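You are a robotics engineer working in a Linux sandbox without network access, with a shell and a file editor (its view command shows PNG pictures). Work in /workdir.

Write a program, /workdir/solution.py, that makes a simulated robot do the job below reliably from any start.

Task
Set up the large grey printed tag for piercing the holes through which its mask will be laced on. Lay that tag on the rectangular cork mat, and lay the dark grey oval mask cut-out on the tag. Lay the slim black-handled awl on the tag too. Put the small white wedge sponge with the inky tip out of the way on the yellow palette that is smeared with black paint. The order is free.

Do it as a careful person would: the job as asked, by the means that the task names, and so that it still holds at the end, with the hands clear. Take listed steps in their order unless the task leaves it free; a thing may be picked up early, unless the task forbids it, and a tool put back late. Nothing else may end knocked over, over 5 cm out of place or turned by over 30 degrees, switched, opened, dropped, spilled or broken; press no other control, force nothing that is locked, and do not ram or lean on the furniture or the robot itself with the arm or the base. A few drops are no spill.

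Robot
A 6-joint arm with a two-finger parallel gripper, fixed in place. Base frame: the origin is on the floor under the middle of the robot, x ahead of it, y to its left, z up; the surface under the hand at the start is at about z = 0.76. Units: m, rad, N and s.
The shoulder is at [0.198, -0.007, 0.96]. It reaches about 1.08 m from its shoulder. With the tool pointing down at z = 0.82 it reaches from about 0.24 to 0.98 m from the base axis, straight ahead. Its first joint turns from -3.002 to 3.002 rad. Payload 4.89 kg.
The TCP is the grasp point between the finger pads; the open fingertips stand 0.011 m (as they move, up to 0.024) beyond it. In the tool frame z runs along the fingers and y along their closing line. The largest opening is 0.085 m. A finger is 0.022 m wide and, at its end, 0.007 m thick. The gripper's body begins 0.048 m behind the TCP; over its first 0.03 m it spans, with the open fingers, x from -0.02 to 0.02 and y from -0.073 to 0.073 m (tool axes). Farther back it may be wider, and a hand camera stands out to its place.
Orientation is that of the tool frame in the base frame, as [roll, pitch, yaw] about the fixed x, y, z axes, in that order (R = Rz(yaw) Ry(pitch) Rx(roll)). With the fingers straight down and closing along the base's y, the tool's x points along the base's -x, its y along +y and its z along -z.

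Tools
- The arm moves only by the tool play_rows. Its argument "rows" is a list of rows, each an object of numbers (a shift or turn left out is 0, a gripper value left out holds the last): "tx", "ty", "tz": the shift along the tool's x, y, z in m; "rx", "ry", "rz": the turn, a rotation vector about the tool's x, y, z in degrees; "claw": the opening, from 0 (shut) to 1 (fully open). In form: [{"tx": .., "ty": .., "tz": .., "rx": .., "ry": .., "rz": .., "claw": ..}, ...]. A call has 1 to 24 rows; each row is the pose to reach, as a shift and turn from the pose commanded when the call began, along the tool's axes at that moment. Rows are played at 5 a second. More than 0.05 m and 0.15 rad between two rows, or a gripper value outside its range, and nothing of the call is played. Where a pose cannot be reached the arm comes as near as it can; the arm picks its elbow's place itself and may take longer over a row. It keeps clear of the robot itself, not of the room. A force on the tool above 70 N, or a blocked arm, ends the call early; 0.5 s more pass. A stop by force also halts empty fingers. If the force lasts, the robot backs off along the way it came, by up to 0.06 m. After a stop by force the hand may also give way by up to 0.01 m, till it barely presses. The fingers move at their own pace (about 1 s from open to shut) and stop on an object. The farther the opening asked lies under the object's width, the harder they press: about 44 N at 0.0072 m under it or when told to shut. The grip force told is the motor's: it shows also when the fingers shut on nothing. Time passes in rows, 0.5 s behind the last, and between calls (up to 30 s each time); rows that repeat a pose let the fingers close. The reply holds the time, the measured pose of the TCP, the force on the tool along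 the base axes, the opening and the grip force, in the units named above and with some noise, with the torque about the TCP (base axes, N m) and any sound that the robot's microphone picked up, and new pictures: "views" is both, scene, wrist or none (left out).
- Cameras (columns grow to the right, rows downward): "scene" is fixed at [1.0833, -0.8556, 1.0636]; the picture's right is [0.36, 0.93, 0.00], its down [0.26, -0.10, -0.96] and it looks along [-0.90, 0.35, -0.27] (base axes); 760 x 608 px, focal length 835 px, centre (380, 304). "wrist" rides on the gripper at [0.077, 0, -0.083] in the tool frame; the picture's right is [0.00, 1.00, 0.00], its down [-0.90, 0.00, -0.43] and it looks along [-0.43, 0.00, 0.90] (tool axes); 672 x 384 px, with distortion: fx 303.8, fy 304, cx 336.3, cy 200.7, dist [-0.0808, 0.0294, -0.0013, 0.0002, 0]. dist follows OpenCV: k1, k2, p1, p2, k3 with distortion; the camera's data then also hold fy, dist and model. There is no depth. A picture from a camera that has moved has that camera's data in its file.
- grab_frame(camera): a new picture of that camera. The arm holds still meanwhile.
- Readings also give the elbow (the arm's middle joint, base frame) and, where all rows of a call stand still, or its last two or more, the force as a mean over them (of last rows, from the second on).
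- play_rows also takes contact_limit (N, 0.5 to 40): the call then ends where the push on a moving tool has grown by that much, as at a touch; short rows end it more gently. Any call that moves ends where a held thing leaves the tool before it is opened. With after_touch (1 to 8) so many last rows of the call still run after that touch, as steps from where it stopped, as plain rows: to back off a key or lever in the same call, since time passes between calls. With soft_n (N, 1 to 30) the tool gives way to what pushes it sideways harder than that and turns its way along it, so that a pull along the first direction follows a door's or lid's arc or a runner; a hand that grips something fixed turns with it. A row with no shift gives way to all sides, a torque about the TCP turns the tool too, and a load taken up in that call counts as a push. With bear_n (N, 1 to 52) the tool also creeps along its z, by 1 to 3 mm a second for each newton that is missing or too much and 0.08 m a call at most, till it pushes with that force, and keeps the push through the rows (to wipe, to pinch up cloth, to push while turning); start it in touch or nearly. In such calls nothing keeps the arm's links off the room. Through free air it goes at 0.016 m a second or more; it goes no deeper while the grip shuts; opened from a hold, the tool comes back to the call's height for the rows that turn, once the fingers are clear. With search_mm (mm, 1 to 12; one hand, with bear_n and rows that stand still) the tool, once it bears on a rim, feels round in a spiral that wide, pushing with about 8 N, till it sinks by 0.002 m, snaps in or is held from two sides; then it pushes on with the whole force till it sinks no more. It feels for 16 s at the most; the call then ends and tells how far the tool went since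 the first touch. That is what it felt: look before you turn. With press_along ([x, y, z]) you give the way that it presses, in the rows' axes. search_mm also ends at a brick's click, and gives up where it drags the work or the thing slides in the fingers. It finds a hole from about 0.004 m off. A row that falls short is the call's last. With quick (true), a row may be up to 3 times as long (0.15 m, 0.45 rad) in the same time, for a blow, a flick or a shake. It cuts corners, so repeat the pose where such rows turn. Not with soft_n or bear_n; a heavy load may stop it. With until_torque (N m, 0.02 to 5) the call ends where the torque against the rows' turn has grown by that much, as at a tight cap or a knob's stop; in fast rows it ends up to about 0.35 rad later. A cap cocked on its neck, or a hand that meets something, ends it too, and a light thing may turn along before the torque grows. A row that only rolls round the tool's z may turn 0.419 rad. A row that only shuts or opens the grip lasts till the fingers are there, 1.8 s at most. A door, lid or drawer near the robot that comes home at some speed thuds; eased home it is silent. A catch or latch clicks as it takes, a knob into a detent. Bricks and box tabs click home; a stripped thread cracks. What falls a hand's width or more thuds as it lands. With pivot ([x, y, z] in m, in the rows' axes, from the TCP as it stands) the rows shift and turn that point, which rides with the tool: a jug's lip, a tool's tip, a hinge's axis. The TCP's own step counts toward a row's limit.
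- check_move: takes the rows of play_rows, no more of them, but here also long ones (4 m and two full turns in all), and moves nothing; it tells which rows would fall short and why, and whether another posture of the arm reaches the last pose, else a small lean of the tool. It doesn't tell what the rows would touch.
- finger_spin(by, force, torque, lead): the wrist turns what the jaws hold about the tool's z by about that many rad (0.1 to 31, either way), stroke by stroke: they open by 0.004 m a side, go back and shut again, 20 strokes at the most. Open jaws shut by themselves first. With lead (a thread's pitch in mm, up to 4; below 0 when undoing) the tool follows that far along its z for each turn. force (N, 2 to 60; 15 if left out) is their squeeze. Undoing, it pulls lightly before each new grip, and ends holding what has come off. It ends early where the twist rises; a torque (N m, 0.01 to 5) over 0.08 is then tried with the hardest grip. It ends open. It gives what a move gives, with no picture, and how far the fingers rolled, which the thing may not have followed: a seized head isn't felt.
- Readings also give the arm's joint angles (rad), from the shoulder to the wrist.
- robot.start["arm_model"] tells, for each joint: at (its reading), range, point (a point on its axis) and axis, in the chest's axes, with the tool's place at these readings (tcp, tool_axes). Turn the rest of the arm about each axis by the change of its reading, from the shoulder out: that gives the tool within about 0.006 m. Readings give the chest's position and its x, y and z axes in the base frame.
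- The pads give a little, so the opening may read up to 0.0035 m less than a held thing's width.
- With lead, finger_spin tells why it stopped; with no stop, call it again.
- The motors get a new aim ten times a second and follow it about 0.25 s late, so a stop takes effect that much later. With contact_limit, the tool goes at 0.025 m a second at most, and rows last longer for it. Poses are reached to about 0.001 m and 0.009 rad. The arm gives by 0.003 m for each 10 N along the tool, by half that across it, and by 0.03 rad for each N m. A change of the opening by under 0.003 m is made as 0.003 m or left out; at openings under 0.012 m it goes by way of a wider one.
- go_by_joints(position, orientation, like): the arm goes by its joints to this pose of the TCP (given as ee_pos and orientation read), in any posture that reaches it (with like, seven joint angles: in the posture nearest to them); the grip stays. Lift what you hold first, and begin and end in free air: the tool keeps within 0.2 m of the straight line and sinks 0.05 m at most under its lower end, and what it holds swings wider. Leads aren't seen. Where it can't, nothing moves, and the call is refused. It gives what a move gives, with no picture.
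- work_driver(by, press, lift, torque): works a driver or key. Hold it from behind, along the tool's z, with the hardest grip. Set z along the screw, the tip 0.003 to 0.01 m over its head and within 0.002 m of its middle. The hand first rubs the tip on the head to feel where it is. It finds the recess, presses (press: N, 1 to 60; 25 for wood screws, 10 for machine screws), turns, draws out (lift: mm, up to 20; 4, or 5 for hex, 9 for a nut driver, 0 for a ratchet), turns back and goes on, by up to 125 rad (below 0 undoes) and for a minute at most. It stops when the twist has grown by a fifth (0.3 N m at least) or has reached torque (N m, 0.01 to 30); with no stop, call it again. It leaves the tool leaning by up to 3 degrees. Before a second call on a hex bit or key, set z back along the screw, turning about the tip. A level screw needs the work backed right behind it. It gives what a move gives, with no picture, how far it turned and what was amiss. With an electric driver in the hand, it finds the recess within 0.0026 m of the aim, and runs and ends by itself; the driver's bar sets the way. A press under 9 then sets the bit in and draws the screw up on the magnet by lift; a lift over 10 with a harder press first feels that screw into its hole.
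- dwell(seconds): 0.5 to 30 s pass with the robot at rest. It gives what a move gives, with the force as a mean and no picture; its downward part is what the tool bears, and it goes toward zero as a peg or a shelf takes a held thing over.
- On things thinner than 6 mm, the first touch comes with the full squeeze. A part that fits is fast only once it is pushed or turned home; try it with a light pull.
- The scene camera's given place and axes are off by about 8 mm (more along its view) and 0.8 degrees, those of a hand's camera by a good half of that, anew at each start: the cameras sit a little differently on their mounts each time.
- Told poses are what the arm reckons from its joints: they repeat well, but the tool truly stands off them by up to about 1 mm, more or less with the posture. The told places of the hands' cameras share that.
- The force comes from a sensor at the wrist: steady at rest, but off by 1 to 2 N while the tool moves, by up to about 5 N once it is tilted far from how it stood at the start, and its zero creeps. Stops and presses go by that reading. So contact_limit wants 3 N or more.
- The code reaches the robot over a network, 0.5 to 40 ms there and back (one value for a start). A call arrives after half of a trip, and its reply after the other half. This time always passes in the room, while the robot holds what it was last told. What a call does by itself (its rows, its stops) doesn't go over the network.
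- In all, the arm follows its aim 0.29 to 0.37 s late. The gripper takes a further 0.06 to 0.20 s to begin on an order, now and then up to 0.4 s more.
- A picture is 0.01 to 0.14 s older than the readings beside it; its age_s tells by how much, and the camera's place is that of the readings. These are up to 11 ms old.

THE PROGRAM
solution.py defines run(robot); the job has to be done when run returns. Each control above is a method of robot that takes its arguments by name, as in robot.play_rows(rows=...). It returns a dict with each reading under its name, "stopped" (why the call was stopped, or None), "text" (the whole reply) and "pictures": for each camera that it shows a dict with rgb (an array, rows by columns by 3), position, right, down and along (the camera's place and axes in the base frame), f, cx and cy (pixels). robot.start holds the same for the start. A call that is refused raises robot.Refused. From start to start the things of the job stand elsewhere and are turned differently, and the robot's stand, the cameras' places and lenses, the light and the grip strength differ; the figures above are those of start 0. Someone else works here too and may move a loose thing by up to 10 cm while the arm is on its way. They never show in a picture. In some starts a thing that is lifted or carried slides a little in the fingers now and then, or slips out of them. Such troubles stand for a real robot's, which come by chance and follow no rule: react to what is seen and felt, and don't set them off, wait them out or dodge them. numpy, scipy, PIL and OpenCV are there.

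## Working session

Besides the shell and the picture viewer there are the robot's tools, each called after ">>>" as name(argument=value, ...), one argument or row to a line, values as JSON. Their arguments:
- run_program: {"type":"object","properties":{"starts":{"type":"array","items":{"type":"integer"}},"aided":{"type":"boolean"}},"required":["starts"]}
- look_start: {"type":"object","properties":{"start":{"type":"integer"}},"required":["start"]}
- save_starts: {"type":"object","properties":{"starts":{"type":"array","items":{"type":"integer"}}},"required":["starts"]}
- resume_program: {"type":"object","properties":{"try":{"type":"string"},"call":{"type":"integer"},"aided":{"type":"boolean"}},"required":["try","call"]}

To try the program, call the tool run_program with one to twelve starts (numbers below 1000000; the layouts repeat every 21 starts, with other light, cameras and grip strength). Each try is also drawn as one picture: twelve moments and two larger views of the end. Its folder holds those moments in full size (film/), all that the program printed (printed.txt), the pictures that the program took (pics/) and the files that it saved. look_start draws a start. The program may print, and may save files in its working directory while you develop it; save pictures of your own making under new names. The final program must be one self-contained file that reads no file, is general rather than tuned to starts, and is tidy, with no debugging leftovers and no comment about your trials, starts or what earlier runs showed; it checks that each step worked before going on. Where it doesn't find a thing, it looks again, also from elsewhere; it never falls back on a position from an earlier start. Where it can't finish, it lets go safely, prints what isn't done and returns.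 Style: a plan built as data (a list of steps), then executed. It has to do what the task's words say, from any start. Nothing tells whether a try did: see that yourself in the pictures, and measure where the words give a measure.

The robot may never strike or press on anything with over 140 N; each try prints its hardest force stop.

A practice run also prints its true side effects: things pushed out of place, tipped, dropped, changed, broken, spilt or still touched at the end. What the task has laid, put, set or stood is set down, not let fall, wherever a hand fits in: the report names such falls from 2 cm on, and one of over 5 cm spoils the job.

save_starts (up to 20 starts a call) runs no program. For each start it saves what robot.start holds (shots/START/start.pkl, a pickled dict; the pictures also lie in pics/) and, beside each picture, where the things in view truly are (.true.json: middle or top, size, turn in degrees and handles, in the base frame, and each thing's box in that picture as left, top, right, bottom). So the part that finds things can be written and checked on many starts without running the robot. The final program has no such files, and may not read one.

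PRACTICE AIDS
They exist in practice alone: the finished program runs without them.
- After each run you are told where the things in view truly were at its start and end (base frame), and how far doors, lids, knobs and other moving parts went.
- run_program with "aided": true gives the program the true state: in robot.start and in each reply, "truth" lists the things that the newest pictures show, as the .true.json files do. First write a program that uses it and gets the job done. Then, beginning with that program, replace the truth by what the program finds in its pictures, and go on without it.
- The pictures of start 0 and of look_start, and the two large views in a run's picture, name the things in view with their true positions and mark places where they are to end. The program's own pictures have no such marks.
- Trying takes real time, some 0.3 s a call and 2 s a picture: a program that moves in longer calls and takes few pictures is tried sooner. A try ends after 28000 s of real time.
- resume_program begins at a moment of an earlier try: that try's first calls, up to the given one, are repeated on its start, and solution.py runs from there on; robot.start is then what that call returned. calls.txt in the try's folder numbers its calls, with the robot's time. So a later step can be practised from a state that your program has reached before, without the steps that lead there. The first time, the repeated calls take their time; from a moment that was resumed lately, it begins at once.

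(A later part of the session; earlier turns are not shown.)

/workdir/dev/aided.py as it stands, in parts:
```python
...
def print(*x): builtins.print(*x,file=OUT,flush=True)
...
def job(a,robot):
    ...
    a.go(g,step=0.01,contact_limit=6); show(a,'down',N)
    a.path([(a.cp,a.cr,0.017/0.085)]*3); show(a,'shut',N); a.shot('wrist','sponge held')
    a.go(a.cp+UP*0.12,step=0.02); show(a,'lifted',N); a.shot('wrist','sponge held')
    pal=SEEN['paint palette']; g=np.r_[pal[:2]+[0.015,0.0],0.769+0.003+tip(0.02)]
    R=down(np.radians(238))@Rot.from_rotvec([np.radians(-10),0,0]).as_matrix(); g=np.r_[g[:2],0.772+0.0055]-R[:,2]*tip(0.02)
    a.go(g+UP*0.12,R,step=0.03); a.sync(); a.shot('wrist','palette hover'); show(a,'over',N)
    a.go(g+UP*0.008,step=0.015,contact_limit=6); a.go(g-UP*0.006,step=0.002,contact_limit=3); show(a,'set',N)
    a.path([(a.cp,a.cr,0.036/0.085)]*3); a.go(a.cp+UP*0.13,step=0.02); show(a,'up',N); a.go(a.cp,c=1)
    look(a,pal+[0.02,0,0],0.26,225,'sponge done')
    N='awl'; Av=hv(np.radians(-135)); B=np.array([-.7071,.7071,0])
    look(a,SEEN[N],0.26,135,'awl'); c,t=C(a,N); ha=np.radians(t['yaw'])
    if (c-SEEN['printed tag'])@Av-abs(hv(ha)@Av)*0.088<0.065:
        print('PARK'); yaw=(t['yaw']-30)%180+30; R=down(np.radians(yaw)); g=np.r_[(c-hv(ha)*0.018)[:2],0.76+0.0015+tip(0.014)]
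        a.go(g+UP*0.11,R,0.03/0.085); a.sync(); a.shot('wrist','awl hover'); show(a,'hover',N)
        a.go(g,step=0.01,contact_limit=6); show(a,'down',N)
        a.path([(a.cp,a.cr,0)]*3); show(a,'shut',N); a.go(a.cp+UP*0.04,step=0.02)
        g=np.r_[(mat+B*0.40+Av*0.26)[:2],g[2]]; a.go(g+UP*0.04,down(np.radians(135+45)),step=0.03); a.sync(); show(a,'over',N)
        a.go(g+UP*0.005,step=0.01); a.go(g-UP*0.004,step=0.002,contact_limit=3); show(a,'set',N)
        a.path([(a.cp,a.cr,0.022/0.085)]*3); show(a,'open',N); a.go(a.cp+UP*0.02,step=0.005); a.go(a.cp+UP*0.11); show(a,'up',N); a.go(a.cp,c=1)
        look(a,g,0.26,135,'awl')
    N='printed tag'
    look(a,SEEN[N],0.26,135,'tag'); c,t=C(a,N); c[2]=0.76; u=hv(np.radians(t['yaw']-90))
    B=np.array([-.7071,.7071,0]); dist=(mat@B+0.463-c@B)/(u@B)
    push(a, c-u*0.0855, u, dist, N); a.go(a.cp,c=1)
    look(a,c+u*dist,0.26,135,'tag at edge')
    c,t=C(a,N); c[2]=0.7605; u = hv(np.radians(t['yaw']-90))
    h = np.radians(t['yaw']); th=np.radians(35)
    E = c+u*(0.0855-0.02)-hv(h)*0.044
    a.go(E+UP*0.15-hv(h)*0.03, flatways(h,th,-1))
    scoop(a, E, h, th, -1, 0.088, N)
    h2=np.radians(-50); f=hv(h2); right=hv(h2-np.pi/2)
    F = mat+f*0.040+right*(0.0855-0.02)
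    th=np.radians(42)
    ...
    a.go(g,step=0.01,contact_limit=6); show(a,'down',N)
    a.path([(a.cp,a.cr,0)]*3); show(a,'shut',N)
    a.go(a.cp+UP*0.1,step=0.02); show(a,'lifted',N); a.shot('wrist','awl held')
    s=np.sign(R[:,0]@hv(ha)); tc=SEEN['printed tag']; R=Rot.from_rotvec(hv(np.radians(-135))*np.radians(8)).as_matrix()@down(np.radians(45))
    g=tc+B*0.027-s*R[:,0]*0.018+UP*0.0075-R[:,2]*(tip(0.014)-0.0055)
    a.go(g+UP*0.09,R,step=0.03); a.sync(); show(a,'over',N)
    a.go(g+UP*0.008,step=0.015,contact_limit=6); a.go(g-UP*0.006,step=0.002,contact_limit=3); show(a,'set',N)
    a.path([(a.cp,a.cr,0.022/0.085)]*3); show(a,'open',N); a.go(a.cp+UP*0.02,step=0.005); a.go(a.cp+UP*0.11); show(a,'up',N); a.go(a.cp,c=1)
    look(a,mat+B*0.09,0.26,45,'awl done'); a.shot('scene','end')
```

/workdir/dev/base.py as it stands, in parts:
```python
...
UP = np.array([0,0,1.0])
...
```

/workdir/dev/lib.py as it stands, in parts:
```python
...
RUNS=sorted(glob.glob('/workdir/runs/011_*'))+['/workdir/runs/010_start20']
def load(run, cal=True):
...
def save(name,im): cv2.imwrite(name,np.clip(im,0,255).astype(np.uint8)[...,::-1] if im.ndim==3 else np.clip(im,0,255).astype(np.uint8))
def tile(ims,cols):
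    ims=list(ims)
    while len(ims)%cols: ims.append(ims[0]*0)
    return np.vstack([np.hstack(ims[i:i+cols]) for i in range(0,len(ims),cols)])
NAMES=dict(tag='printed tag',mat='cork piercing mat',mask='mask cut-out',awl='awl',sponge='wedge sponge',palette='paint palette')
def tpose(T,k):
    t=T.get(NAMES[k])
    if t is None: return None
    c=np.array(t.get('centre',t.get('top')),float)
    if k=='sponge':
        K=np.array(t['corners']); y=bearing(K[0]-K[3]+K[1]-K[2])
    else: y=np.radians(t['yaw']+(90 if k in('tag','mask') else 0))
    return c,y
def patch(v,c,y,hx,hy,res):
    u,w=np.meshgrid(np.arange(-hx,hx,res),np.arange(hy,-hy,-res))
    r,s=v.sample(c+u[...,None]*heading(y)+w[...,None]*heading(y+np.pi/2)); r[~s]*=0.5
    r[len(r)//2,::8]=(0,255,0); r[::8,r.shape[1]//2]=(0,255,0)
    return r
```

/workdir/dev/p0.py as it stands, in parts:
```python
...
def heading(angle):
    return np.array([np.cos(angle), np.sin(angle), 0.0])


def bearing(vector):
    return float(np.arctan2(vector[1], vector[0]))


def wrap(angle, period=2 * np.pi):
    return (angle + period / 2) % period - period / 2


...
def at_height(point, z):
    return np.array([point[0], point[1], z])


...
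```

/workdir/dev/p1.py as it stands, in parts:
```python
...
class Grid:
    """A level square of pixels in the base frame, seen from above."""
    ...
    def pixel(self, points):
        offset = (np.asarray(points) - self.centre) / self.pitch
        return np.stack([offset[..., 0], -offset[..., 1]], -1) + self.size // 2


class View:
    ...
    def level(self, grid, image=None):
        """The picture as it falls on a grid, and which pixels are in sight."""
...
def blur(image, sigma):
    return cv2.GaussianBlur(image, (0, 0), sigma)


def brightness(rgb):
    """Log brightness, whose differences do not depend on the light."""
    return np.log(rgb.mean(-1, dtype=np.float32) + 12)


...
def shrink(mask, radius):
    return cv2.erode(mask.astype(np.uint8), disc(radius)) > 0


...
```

View /tmp/s.png

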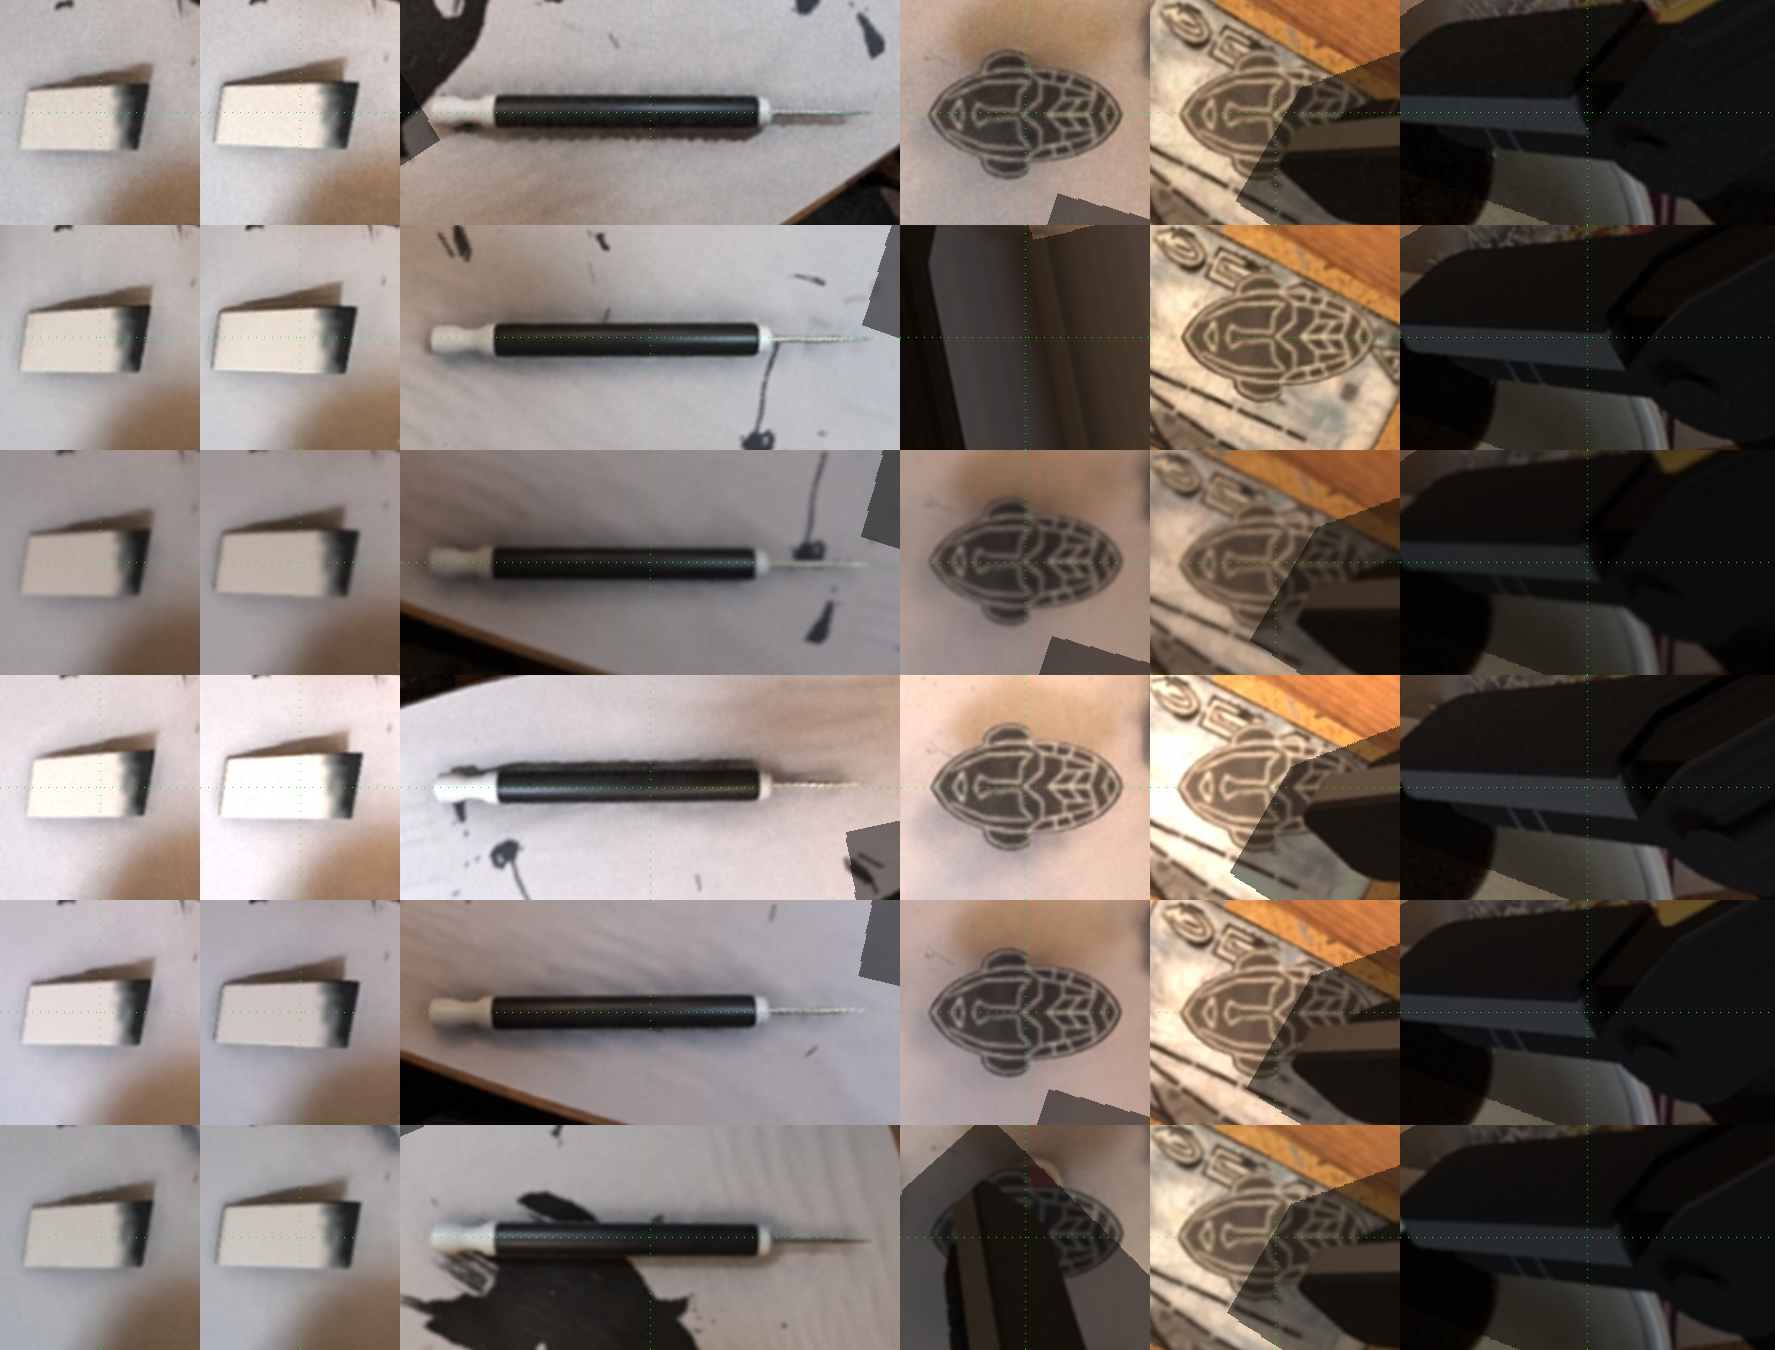

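```bash
cd /workdir && cat > /tmp/t.py <<'E'
exec(open('/workdir/dev/lib.py').read())
rows=[]
for run in [RUNS[i] for i in (0,4,5,7)]:
    L,T,z=load(run); g=lambda t:[l for l in L if l['tag']==t][0]
    r=[]
    for l,k,hx,dz in ((g('tag'),'tag',.1,0),(g('tag at edge'),'tag',.1,0),(g('awl done'),'tag',.115,0),(L[7],'palette',.085,0),(g('sponge done'),'palette',.085,0)):
        p=tpose(l['T'],k) or tpose(T,k); c,y=p
        r.append(patch(l['view'],c+UP*dz,y+(np.pi/2 if k=='palette' else 0),hx,.075,.0005))
    rows.append(np.hstack(r))
save('/tmp/s.png',np.vstack(rows))
E
python3 /tmp/t.py 2>&1 | grep -v Warn
```

```text
(no output)
```

View /tmp/s.png

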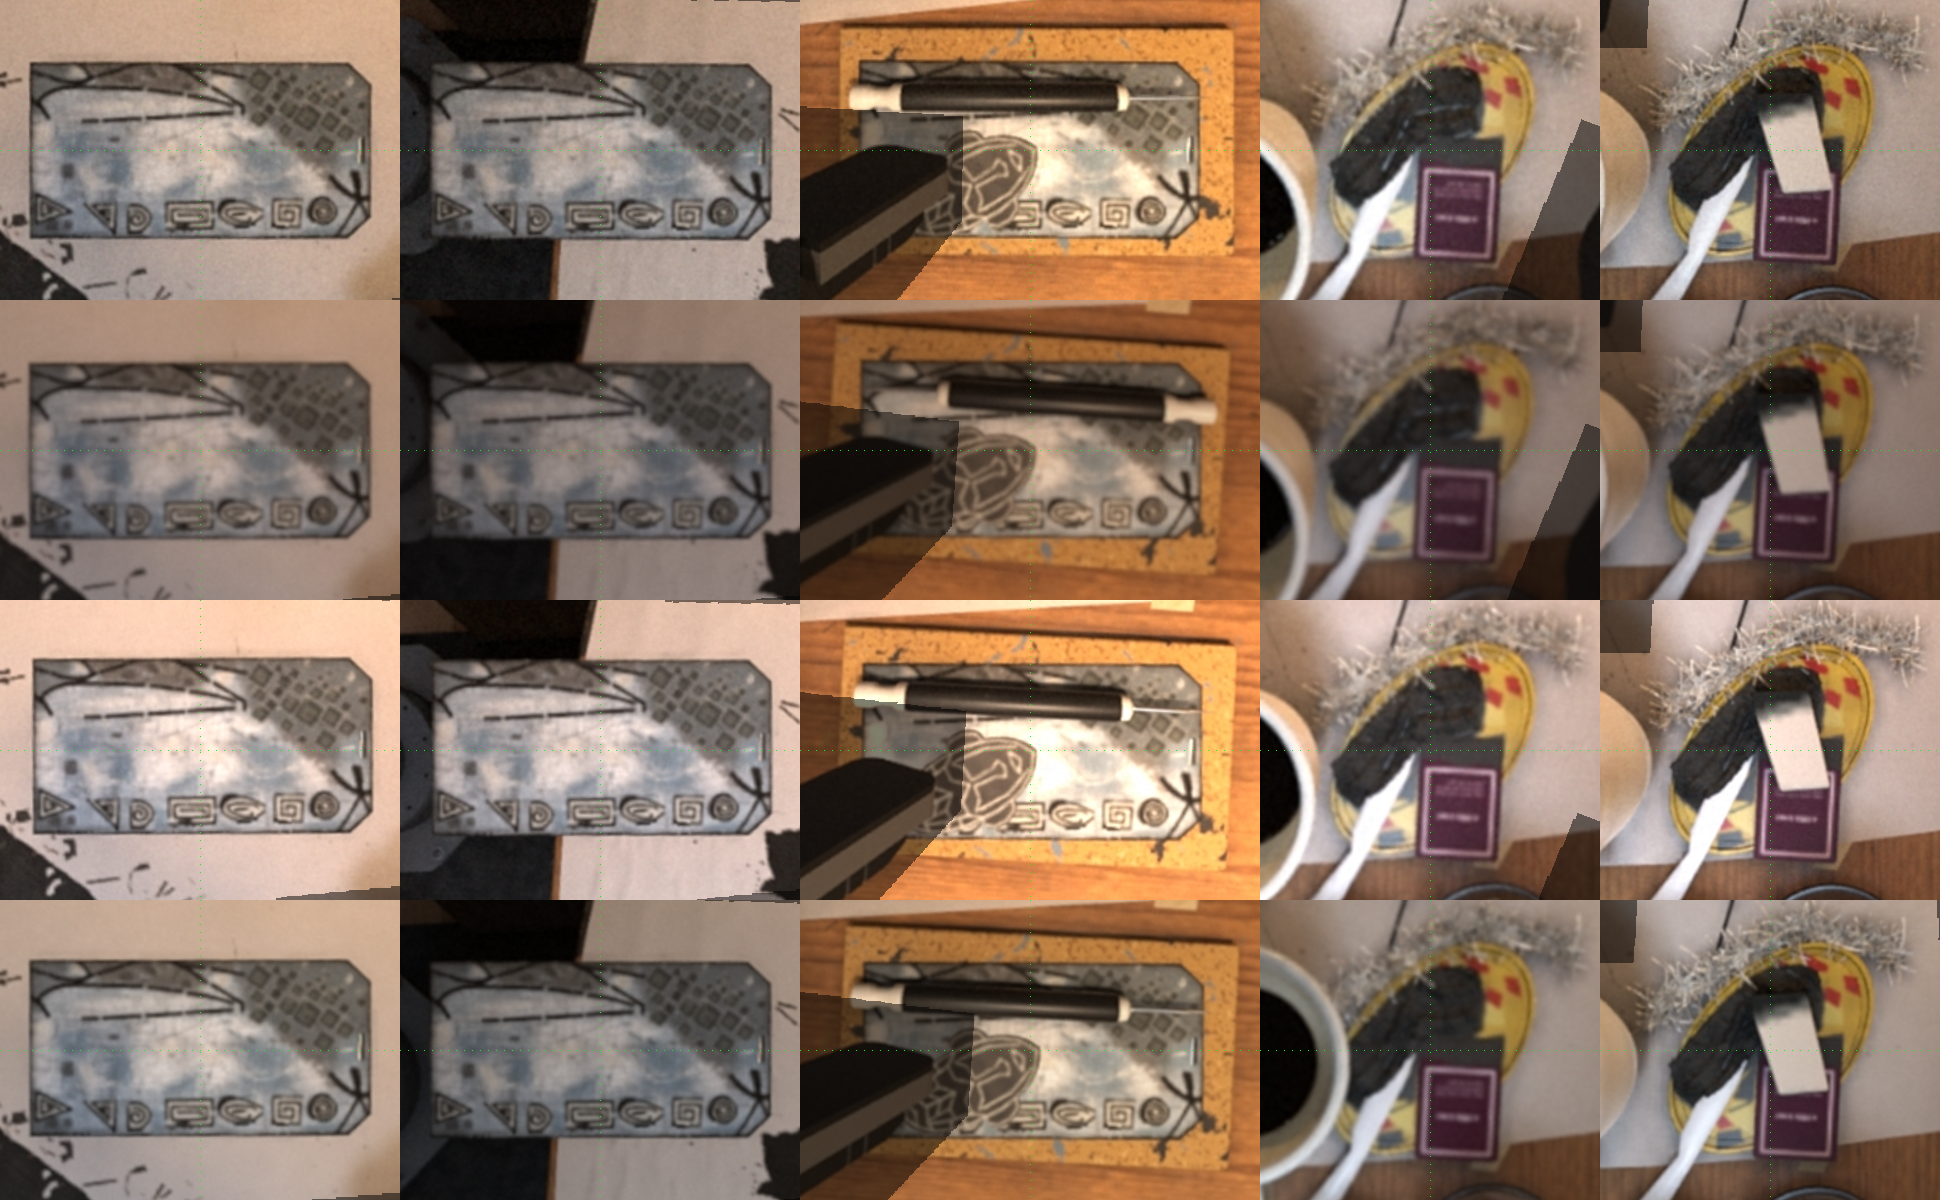

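```bash
cd /workdir && cat > dev/p2.py <<'E'

# ---------------------------------------------------------- finding things

def ramp(value, zero, one):
    return np.clip((value - zero) / (one - zero), 0, 1)


def box(length, width, middle=0.0):
    """Corners of a rectangle in a thing's own axes (x along its length)."""
    return np.array([[1, 1], [-1, 1], [-1, -1], [1, -1]]) * [length / 2, width / 2] + [middle, 0]


def oval(length, width, pointed=0.0):
    angle = np.linspace(0, 2 * np.pi, 48, endpoint=False)
    return np.column_stack([np.cos(angle) * length / 2, np.sin(angle) * np.abs(np.sin(angle)) ** pointed * width / 2])


def trace(polygon, step=0.0007):
    """Points along a polygon's sides, and the side's direction at each."""
    points, angles = [], []
    for a, b in zip(polygon, np.roll(polygon, -1, 0)):
        count = int(np.linalg.norm(b - a) / step) + 1
        points.append(a + np.outer((np.arange(count) + 0.5) / count, b - a))
        angles.append(np.full(count, bearing(b - a)))
    return np.vstack(points), np.concatenate(angles)


def cues(views, grid):
    """Maps of what tells the things apart, as the median of the views on a grid."""
    layers = [view.level(grid) for view in views]
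    count = sum(seen.astype(int) for _, seen in layers)
    stack = np.sort([np.where(seen[..., None], rgb, np.inf) for rgb, seen in layers], axis=0)
    middle = [np.take_along_axis(stack, index[None, ..., None], 0)[0] for index in (np.maximum(count - 1, 0) // 2, count // 2)]
    seen = shrink(count > 0, 1)
    rgb = np.where(count[..., None] > 0, (middle[0] + middle[1]) / 2, 0).astype(np.float32)
    mm = 0.001 / grid.pitch
    logs = np.log(rgb + 12)
    light = brightness(rgb)
    red, yellow = (blur(logs[..., k] - logs[..., k + 1], mm) for k in (0, 1))
    white = blur(cv2.dilate(blur(light, 2 * mm), np.ones((int(80 * mm),) * 2)), 15 * mm)
    sigma = max(0.8 * mm, 0.7)
    slopes = [np.gradient(blur(channel, sigma) * sigma) for channel in (light, 1.5 * red, yellow)]
    xx, xy, yy = (sum(s[i] * s[j] for s in slopes) for i, j in ((1, 1), (1, 0), (0, 0)))
    maps = {"light": light, "shade": white - light, "dark": ramp(white - light, 0.6, 1.1),
            "grey": ramp(yellow, 0.45, 0.25), "ochre": ramp(yellow, 0.35, 0.55) * ramp(red, 0.75, 0.55),
            "yellow": ramp(yellow - red, 0.15, 0.35) * ramp(white - light, 1.2, 0.9),
            "busy": ramp(blur(np.abs(blur(light, sigma) - blur(light, 2.5 * mm + 0.7)), 1.5 * mm), 0.012, 0.04)}
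    for name, floor in (("edge", 0.03), ("faint edge", 0.01)):
        maps[name + " cos"], maps[name + " sin"] = np.array([yy - xx, 2 * xy]) / (xx + yy + floor ** 2)
    return {name: (layer * seen).astype(np.float32) for name, layer in maps.items()} | {"seen": seen.astype(np.float32)}


class Probe:
    """Means of the cues over shapes turned by one yaw, for every place on the grid at once."""

    def __init__(self, maps, pitch, yaw):
        self.maps, self.yaw = maps, yaw
        self.to_pixels = np.array([[np.cos(yaw), -np.sin(yaw)], [-np.sin(yaw), -np.cos(yaw)]]) / pitch

    def area(self, cue, polygon):
        corners = polygon @ self.to_pixels
        reach = int(np.abs(corners).max()) + 2
        fine = np.zeros((4 * (2 * reach + 1),) * 2, np.uint8)
        cv2.fillConvexPoly(fine, np.rint((corners + reach) * 4 + 1.5).astype(np.int32), 255)
        kernel = cv2.resize(fine, None, fx=0.25, fy=0.25, interpolation=cv2.INTER_AREA).astype(np.float32)
        return self.spread(cue, kernel / kernel.sum())

    def line(self, cue, polygon):
        points, angles = trace(polygon)
        return self.spread(cue, self.splat(points, np.ones_like(angles)))

    def edge(self, polygon, cue="edge"):
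        """Near one where contours run along the polygon's sides."""
        points, angles = trace(polygon)
        doubled = 2 * (angles + self.yaw)
        return np.maximum(self.spread(cue + " cos", self.splat(points, np.cos(doubled)))
                          + self.spread(cue + " sin", self.splat(points, np.sin(doubled))), 0)

    def splat(self, points, weights):
        pixels = points @ self.to_pixels
        reach = int(np.abs(pixels).max()) + 2
        kernel = np.zeros((2 * reach + 1,) * 2, np.float32)
        for corner in itertools.product((0, 1), repeat=2):
            near = np.floor(pixels).astype(int) + corner
            np.add.at(kernel, (near[:, 1] + reach, near[:, 0] + reach), weights * np.prod(1 - np.abs(pixels - near), 1))
        return kernel / len(points)

    def spread(self, cue, kernel):
        return cv2.filter2D(self.maps[cue], -1, kernel, borderType=cv2.BORDER_CONSTANT)


def looks_like_tag(probe):
    face = box(TAG.length - 0.01, TAG.width - 0.01)
    return probe.edge(TAG.outline) * ramp(probe.area("grey", face), 0.2, 0.6) * ramp(probe.area("busy", face), 0.2, 0.5)


def looks_like_mat(probe):
    return probe.edge(MAT.outline, "faint edge") * ramp(probe.line("ochre", box(MAT.length - 0.012, MAT.width - 0.012)), 0.2, 0.7)


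def looks_like_palette(probe):
    rim = probe.line("yellow", PALETTE.outline * 0.9)
    return probe.edge(PALETTE.outline) ** 0.5 * ramp(rim, 0.05, 0.6) * ramp(probe.area("dark", PALETTE.outline * 0.7), 0.1, 0.35)


def looks_like_mask(probe):
    face = MASK.outline * 0.85
    return (probe.edge(MASK.outline * 0.96) * ramp(probe.area("busy", face), 0.3, 0.8)
            * ramp(probe.area("shade", face), 0.15, 0.4) * ramp(probe.area("grey", face), 0.2, 0.6))


def looks_like_awl(probe):
    """A black bar with a white butt behind it, and a ferrule and a needle ahead."""
    handle, butt = box(0.102, 0.009, -0.0095), box(0.020, 0.008, -0.075)
    black = probe.area("light", handle)
    ends = ramp(probe.area("light", butt) - black, 0.3, 1.2) * ramp(probe.area("light", box(0.004, 0.006, 0.046)) - black, 0.1, 1.1)
    tips = probe.edge(box(0.036, 0.002, 0.067), "faint edge") + probe.edge(box(0.025, 0.012, -0.075), "faint edge")
    return ramp(probe.area("dark", handle), 0.5, 1) * ends * (0.2 + 0.5 * probe.edge(box(0.105, 0.014, -0.0095)) + 0.2 * tips)


def looks_like_sponge(probe):
    """A plain white block with an inky end."""
    body, ink = box(0.028, 0.018, -0.006), box(0.007, 0.020, 0.021)
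    inky = ramp(probe.area("light", body) - probe.area("light", ink), 0.3, 0.9)
    white = ramp(probe.area("shade", body), 0.35, 0.1) * ramp(probe.area("grey", body), 0.3, 0.8)
    return inky * white * ramp(probe.area("busy", body * 0.7), 0.8, 0.3) * probe.edge(SPONGE.outline, "faint edge")


@dataclass(frozen=True, eq=False)
class Thing:
    name: str
    outline: np.ndarray
    thickness: float
    rise: float          # height of its visible outline over what it lies on
    period: float        # turn after which it looks the same
    judge: object
    least_score: float

    @property
    def length(self):
        return float(np.ptp(self.outline[:, 0]))

    @property
    def width(self):
        return float(np.ptp(self.outline[:, 1]))

    @property
    def radius(self):
        return float(np.linalg.norm(self.outline, axis=1).max())


TAG = Thing("tag", box(0.171, 0.088), 0.001, 0.001, np.pi, looks_like_tag, 0.4)
MAT = Thing("mat", box(0.200, 0.114), 0.008, 0.008, np.pi, looks_like_mat, 0.4)
PALETTE = Thing("palette", oval(0.124, 0.078), 0.009, 0.005, np.pi, looks_like_palette, 0.25)
MASK = Thing("mask", oval(0.078, 0.039, 0.25), 0.001, 0.001, np.pi, looks_like_mask, 0.4)
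AWL = Thing("awl", box(0.176, 0.014), 0.014, 0.007, 2 * np.pi, looks_like_awl, 0.45)
SPONGE = Thing("sponge", box(0.049, 0.026), 0.018, 0.011, 2 * np.pi, looks_like_sponge, 0.3)


@dataclass
class Place:
    """Where a thing lies: its middle at the height of its underside, and its yaw."""
    thing: Thing
    at: np.ndarray
    yaw: float
    score: float = 0.0

    def world(self, points):
        points = np.asarray(points)
        return self.at + points[..., :1] * heading(self.yaw) + points[..., 1:2] * heading(self.yaw + np.pi / 2)

    def own(self, points):
        return (np.asarray(points) - self.at) @ np.column_stack([heading(self.yaw), heading(self.yaw + np.pi / 2)])

    @property
    def outline(self):
        return self.world(self.thing.outline)

    def depth(self, points):
        """How far points lie inside the outline; negative outside."""
        contour = (self.thing.outline * 1000).astype(np.float32)
        return np.array([cv2.pointPolygonTest(contour, tuple(p), True) for p in self.own(np.atleast_2d(points)) * 1000]) / 1000


def best_place(thing, views, centre, reach, pitch, yaws):
    """The best fit of a thing that lies within reach of the centre, and at its height."""
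    grid = Grid(centre + UP * thing.rise, reach + thing.radius + 0.02, pitch)
    maps = cues(views, grid)
    within = np.hypot(*np.ogrid[[slice(-(grid.size // 2), grid.size // 2 + 1)] * 2]) * pitch <= reach
    best = Place(thing, centre, yaws[0])
    for yaw in yaws:
        scores = thing.judge(Probe(maps, pitch, yaw)) * within
        row, col = np.unravel_index(scores.argmax(), scores.shape)
        if scores[row, col] > best.score:
            best = Place(thing, at_height(grid.world(col, row), centre[2]), yaw, float(scores[row, col]))
    return best


def find(thing, views, centre, reach, levels):
    """Search coarsely on each level that the thing may lie on, then finely around the best fit."""
    pitch = 0.002 if thing.width > 0.05 else 0.0015
    step = min(2 * pitch / thing.radius, 0.15)
    rough = max((best_place(thing, views, at_height(centre, z), reach, pitch, np.arange(0, thing.period, step))
                 for z in levels), key=lambda place: place.score)
    yaws = rough.yaw + np.add.outer(np.arange(0, thing.period, np.pi), np.linspace(-step, step, 9)).ravel()
    return best_place(thing, views, rough.at, 0.005, 0.0008, yaws)
E
cat > /tmp/t.py <<'E'
exec(open('/workdir/dev/lib.py').read())
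TH=dict(tag=TAG,mat=MAT,mask=MASK,awl=AWL,sponge=SPONGE,palette=PALETTE)
def rep(k,p,T):
    c,y=tpose(T,k)
    return '%s %.2f %3.0fmm %4.0f°'%(k,p.score,gap(p.at,c)*1000,np.degrees(wrap(p.yaw-y,TH[k].period)))
for run in RUNS:
    L,T,z=load(run); V=[l['view'] for l in L if l['tag']=='survey']; o=[]; t=time.time()
    for k,th in TH.items():
        p=find(th,V,np.array([0.4,-0.55,z]),0.36,[z+(0.043 if k=='mask' else 0)]); o.append(rep(k,p,T))
    print(run[-7:],' | '.join(o),round(time.time()-t),flush=True)
E
python3 /tmp/t.py 2>&1 | grep -v Warn
```

```text
_start1 tag 0.86   0mm    0° | mat 0.90   1mm   -0° | mask 0.56   3mm    1° | awl 0.69   1mm   -0° | sponge 0.59   7mm   -3° | palette 0.25   4mm  -47° 53
start11 tag 0.86   1mm   -0° | mat 0.53  58mm   -0° | mask 0.57 185mm  -63° | awl 0.77   1mm   -0° | sponge 0.66   7mm   -3° | palette 0.34   3mm  -48° 53
start15 tag 0.85   1mm   -0° | mat 0.91   1mm    0° | mask 0.59   4mm    1° | awl 0.79   1mm    0° | sponge 0.69   5mm   -2° | palette 0.20 459mm   14° 51
_start2 tag 0.86   1mm    0° | mat 0.90   2mm    0° | mask 0.45 296mm  -14° | awl 0.83   1mm    1° | sponge 0.59   6mm   -3° | palette 0.27   4mm  -46° 54
_start4 tag 0.84   1mm   -0° | mat 0.92   1mm   -0° | mask 0.55   2mm   -1° | awl 0.80   1mm   -1° | sponge 0.61   6mm   -0° | palette 0.17 468mm   26° 54
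_start6 tag 0.86   2mm    0° | mat 0.91   1mm   -0° | mask 0.59   4mm    1° | awl 0.73   1mm    1° | sponge 0.59   1mm    2° | palette 0.26   6mm  -48° 56
_start7 tag 0.86   1mm   -0° | mat 0.91   1mm   -0° | mask 0.62   3mm    1° | awl 0.87   1mm    0° | sponge 0.57   3mm    1° | palette 0.22   3mm  -41° 58
_start9 tag 0.85   1mm   -0° | mat 0.71  35mm   -0° | mask 0.51 201mm   28° | awl 0.78   1mm   -2° | sponge 0.61   5mm   -1° | palette 0.32   4mm  -45° 54
start20 tag 0.86   1mm   -0° | mat 0.91   1mm   -0° | mask 0.63   3mm    2° | awl 0.94   4mm    0° | sponge 0.59   3mm    4° | palette 0.35   3mm  -46° 56
```

```bash
cd /workdir && cat > /tmp/t.py <<'E'
exec(open('/workdir/dev/lib.py').read())
rows=[]
for run in [RUNS[i] for i in (0,4,5)]:
    L,T,z=load(run); V=[l['view'] for l in L if l['tag']=='survey']; r=[]
    for k,dz in (('palette',.005),('mask',0.044)):
        c,y=tpose(T,k); g=Grid(at_height(c,z+dz),0.085,0.0008); m=cues(V,g)
        st=np.array([np.where(s[...,None],a,np.nan) for a,s in [v.level(g) for v in V]]); rgb=np.nanmedian(st,0)
        if k=='palette': cv2.polylines(rgb,[np.rint(g.pixel(Place(PALETTE,c,0).outline)).astype(np.int32)],True,(0,255,0))
        e=np.stack([m['edge cos']*.5+.5,m['edge sin']*.5+.5,np.hypot(m['edge cos'],m['edge sin'])],-1)*255
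        r+=[rgb,e]+[np.repeat(m[n][...,None],3,2)*255 for n in (('yellow','dark') if k=='palette' else ('busy','shade'))]
    rows.append(np.hstack(r))
save('/tmp/s.png',np.vstack(rows))
E
python3 /tmp/t.py 2>&1 | grep -v Warn
```

```text
(no output)
```

View /tmp/s.png

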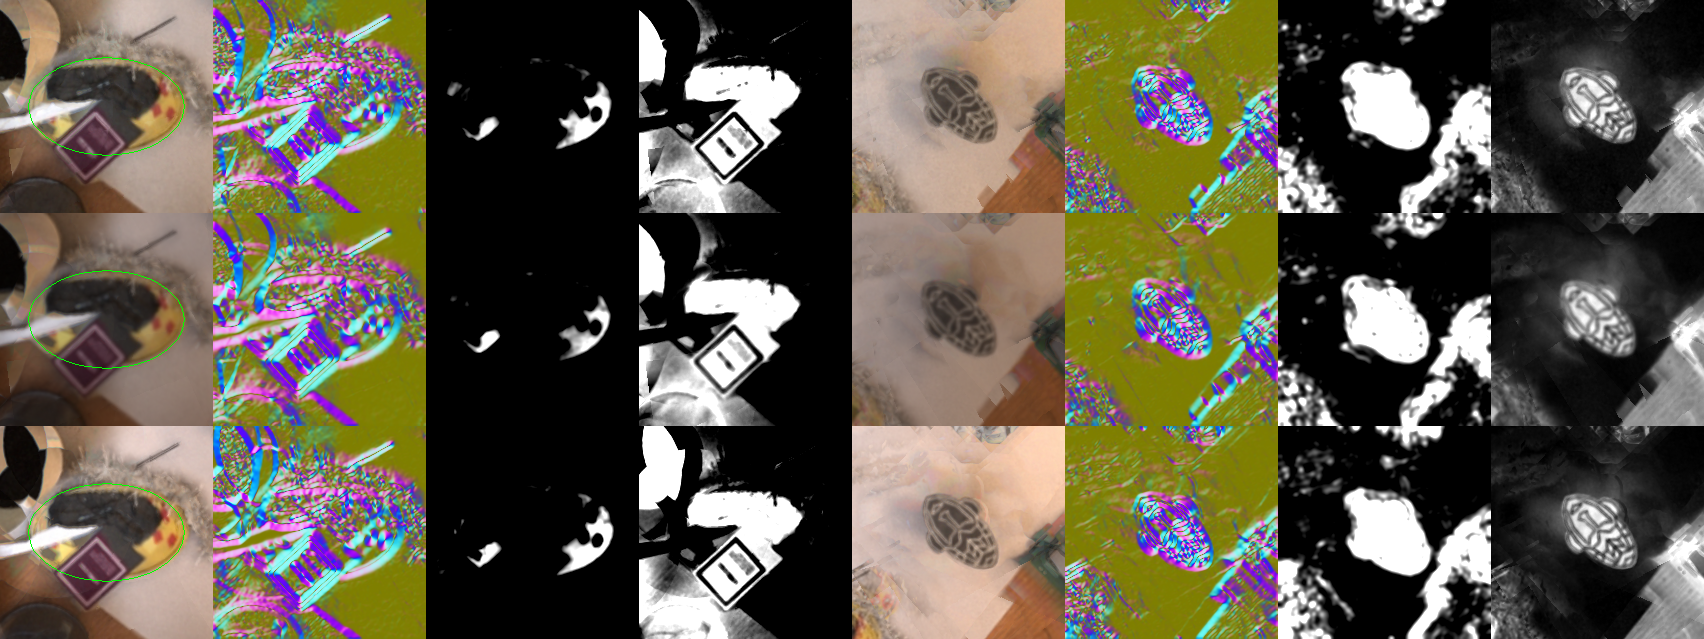

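```bash
cd /workdir && cat > /tmp/t.py <<'E'
exec(open('/workdir/dev/lib.py').read())
L,T,z=load(RUNS[0]); l=[l for l in L if l['tag']=='mask'][0]
c,y=tpose(l['T'],'mask'); r=patch(l['view'],c,y,.045,.03,.0001)
h=np.array([[39,0],[34,7],[26,13],[16,17],[3,19],[-1,23],[-7,25.5],[-13,23.5],[-16,18],[-25,14],[-33,7.5],[-38,0]])/1000
o=np.vstack([h,h[-2:0:-1]*[1,-1]])
cv2.polylines(r,[np.rint(o*[1e4,-1e4]+[450,300]).astype(np.int32)],True,(255,0,0))
save('/tmp/s.png',r)
E
python3 /tmp/t.py 2>&1 | grep -v Warn
```

```text
(no output)
```

View /tmp/s.png

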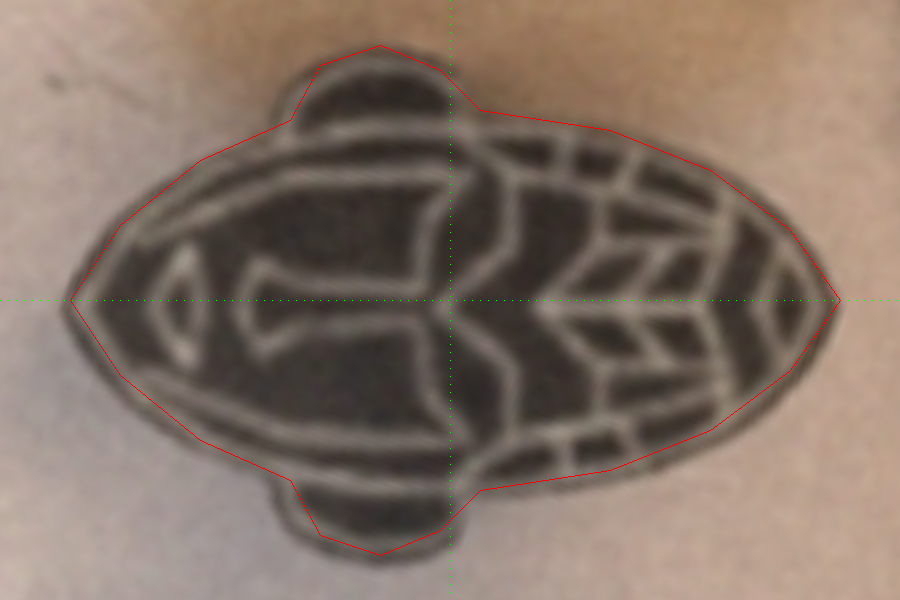

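```bash
cd /workdir && python3 - <<'E'
s=open('dev/p2.py').read()
s=s.replace('''def oval(length, width, pointed=0.0):
    angle = np.linspace(0, 2 * np.pi, 48, endpoint=False)
    return np.column_stack([np.cos(angle) * length / 2, np.sin(angle) * np.abs(np.sin(angle)) ** pointed * width / 2])
''','''def oval(length, width):
    angle = np.linspace(0, 2 * np.pi, 36, endpoint=False)
    return np.column_stack([np.cos(angle) * length / 2, np.sin(angle) * width / 2])


def mirrored(half_in_mm):
    half = np.array(half_in_mm) / 1000
    return np.vstack([half, half[-2:0:-1] * [1, -1]])
''')
s=s.replace('fillConvexPoly(fine, np.rint((corners + reach) * 4 + 1.5).astype(np.int32), 255)','fillPoly(fine, [np.rint((corners + reach) * 4 + 1.5).astype(np.int32)], 255)')
s=s.replace('MASK = Thing("mask", oval(0.078, 0.039, 0.25), 0.001, 0.001, np.pi, looks_like_mask, 0.4)','MASK = Thing("mask", MASK_SHAPE, 0.001, 0.001, 2 * np.pi, looks_like_mask, 0.4)')
s=s.replace('TAG = Thing(','''MASK_SHAPE = mirrored([(38, 0), (34, 7), (26, 13.5), (16, 17.5), (2, 19), (-1, 23.5), (-8, 25.5), (-14, 23.5),
                       (-17, 18), (-25, 14.5), (-33, 8), (-38, 0)])
TAG = Thing(''')
a=s.index('def looks_like_palette'); b=s.index('def looks_like_awl')
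s=s[:a]+'''def looks_like_palette(probe):
    rim, paint = probe.line("yellow", PALETTE.outline * 0.9), probe.area("dark", PALETTE.outline * 0.7)
    return probe.edge(PALETTE.outline) ** 0.5 * ramp(rim, 0.08, 0.45) * ramp(paint, 0.2, 0.5)


def looks_like_mask(probe):
    face = MASK.outline * 0.85
    shade = probe.area("shade", face)
    stands_out = ramp(shade - probe.line("shade", oval(0.09, 0.062)), 0, 0.4)
    return (probe.edge(MASK.outline) * ramp(probe.area("busy", face), 0.3, 0.7) * ramp(shade, 0.15, 0.4)
            * ramp(probe.area("grey", face), 0.2, 0.6) * (0.5 + 0.5 * stands_out))


'''+s[b:]
s=s.replace('ramp(yellow - red, 0.15, 0.35) * ramp(white - light, 1.2, 0.9)','ramp(yellow - red, 0.08, 0.25) * ramp(white - light, 1.2, 0.9)')
s=s.replace('''    pitch = 0.002 if thing.width > 0.05 else 0.0015
    step = min(2 * pitch / thing.radius, 0.15)''','''    pitch = 0.002 if reach > 0.2 or thing.width > 0.06 else 0.0015
    step = min(0.007 / thing.radius, 0.17)''')
s=s.replace("    best = Place(thing, centre, yaws[0])\n","    if EXCL is not None: within = within & (np.linalg.norm((grid.world(*np.meshgrid(*[np.arange(grid.size)]*2))-EXCL)[...,:2],axis=-1)>0.03)  #DEV\n    best = Place(thing, centre, yaws[0])\n")
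open('dev/p2.py','w').write(s)
E
cat >> dev/lib.py <<'E'
EXCL=None
TH=dict(tag=TAG,mat=MAT,mask=MASK,awl=AWL,sponge=SPONGE,palette=PALETTE)
def tplace(T,k):
    p=tpose(T,k)
    if p is None: return None
    c,y=p; t=T[NAMES[k]]
    z=t['foot_top_z'][0] if 'foot_top_z' in t else (0.76 if k=='mat' else t['top_z']-0.019)
    return Place(TH[k],at_height(c,z),y+(np.radians(-45) if k=='palette' else 0))
def both(k,V,centre,reach,t):
    global EXCL
    EXCL=None; p=find(TH[k],V,centre,reach,[t.at[2]]); EXCL=t.at; q=find(TH[k],V,centre,reach,[t.at[2]]); EXCL=None
    return p,q
E
cat > /tmp/t.py <<'E'
exec(open('/workdir/dev/lib.py').read())
cv2.setNumThreads(1)
for run in RUNS[int(sys.argv[1])::2]:
    L,T,z=load(run); V=[l['view'] for l in L if l['tag']=='survey']; o=[]; t0=time.time()
    for k,th in TH.items():
        t=tplace(T,k); p,q=both(k,V,np.array([0.4,-0.55,z]),0.36,t)
        o.append('%s %.2f/%.2f %.0fmm %.0f°'%(k,p.score,q.score,gap(p.at,t.at)*1000,np.degrees(wrap(p.yaw-t.yaw,th.period))))
    print(run[-7:],' | '.join(o),round(time.time()-t0),flush=True)
E
(python3 /tmp/t.py 0 > /tmp/a0 2>&1 & python3 /tmp/t.py 1 > /tmp/a1 2>&1; wait); cat /tmp/a0 /tmp/a1
```

```text
_start1 tag 0.86/0.58 0mm 0° | mat 0.89/0.69 1mm 0° | mask 0.58/0.60 2mm 2° | awl 0.69/0.30 1mm -1° | sponge 0.59/0.33 7mm -4° | palette 0.53/0.29 4mm -2° 50
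start15 tag 0.84/0.58 0mm 0° | mat 0.91/0.70 1mm 0° | mask 0.62/0.42 3mm -1° | awl 0.80/0.31 2mm 0° | sponge 0.69/0.34 5mm -1° | palette 0.36/0.22 5mm -2° 44
_start4 tag 0.83/0.57 1mm 0° | mat 0.91/0.71 1mm 0° | mask 0.62/0.43 2mm -3° | awl 0.79/0.30 1mm -0° | sponge 0.61/0.36 6mm -1° | palette 0.39/0.23 4mm -2° 50
_start7 tag 0.85/0.57 1mm 0° | mat 0.91/0.69 1mm 0° | mask 0.62/0.56 2mm 2° | awl 0.86/0.31 1mm -0° | sponge 0.57/0.38 4mm 1° | palette 0.40/0.25 3mm 5° 45
start20 tag 0.84/0.41 1mm 0° | mat 0.91/0.70 1mm 0° | mask 0.62/0.41 2mm 2° | awl 0.93/0.46 3mm -0° | sponge 0.58/0.36 3mm 4° | palette 0.68/0.32 1mm 2° 44
start11 tag 0.84/0.57 1mm 0° | mat 0.53/0.53 58mm -1° | mask 0.56/0.44 2mm 2° | awl 0.78/0.32 1mm -1° | sponge 0.67/0.37 7mm -3° | palette 0.64/0.25 2mm 0° 46
_start2 tag 0.86/0.40 1mm 0° | mat 0.90/0.69 2mm 0° | mask 0.60/0.48 3mm 2° | awl 0.80/0.33 1mm 1° | sponge 0.59/0.39 5mm -4° | palette 0.58/0.30 4mm -2° 45
_start6 tag 0.86/0.40 2mm 0° | mat 0.90/0.70 1mm 0° | mask 0.58/0.42 4mm -3° | awl 0.72/0.31 1mm 1° | sponge 0.58/0.35 2mm -1° | palette 0.51/0.21 5mm -2° 49
_start9 tag 0.84/0.47 1mm 0° | mat 0.71/0.71 35mm 0° | mask 0.59/0.48 2mm 2° | awl 0.79/0.38 1mm -2° | sponge 0.60/0.35 3mm -1° | palette 0.61/0.21 3mm 3° 49
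```

```bash
cd /workdir && cat >> dev/lib.py <<'E'
def crop(V,p,half=0.06,pitch=0.0006):
    g=Grid(p.at+UP*p.thing.rise,half,pitch)
    st=np.array([np.where(s[...,None],a,np.nan) for a,s in [v.level(g) for v in V]])
    import warnings; warnings.simplefilter('ignore')
    rgb=np.nan_to_num(np.nanmedian(st,0)).astype(np.uint8).copy()
    cv2.polylines(rgb,[np.rint(g.pixel(p.outline)).astype(np.int32)],True,(0,255,0)); cv2.putText(rgb,'%.2f'%p.score,(2,14),0,0.5,(0,255,255),1)
    return rgb
E
cat > /tmp/t.py <<'E'
exec(open('/workdir/dev/lib.py').read())
ims=[]
for run in [RUNS[i] for i in (0,3,6,7)]:
    L,T,z=load(run); V=[l['view'] for l in L if l['tag']=='survey']
    for k in ('mask','sponge','palette'):
        t=tplace(T,k); p,q=both(k,V,np.array([0.4,-0.55,z]),0.36,t); ims+=[crop(V,p,.07),crop(V,q,.07)]
save('/tmp/s.png',tile(ims,6))
E
python3 /tmp/t.py
```

```text
(no output)
```

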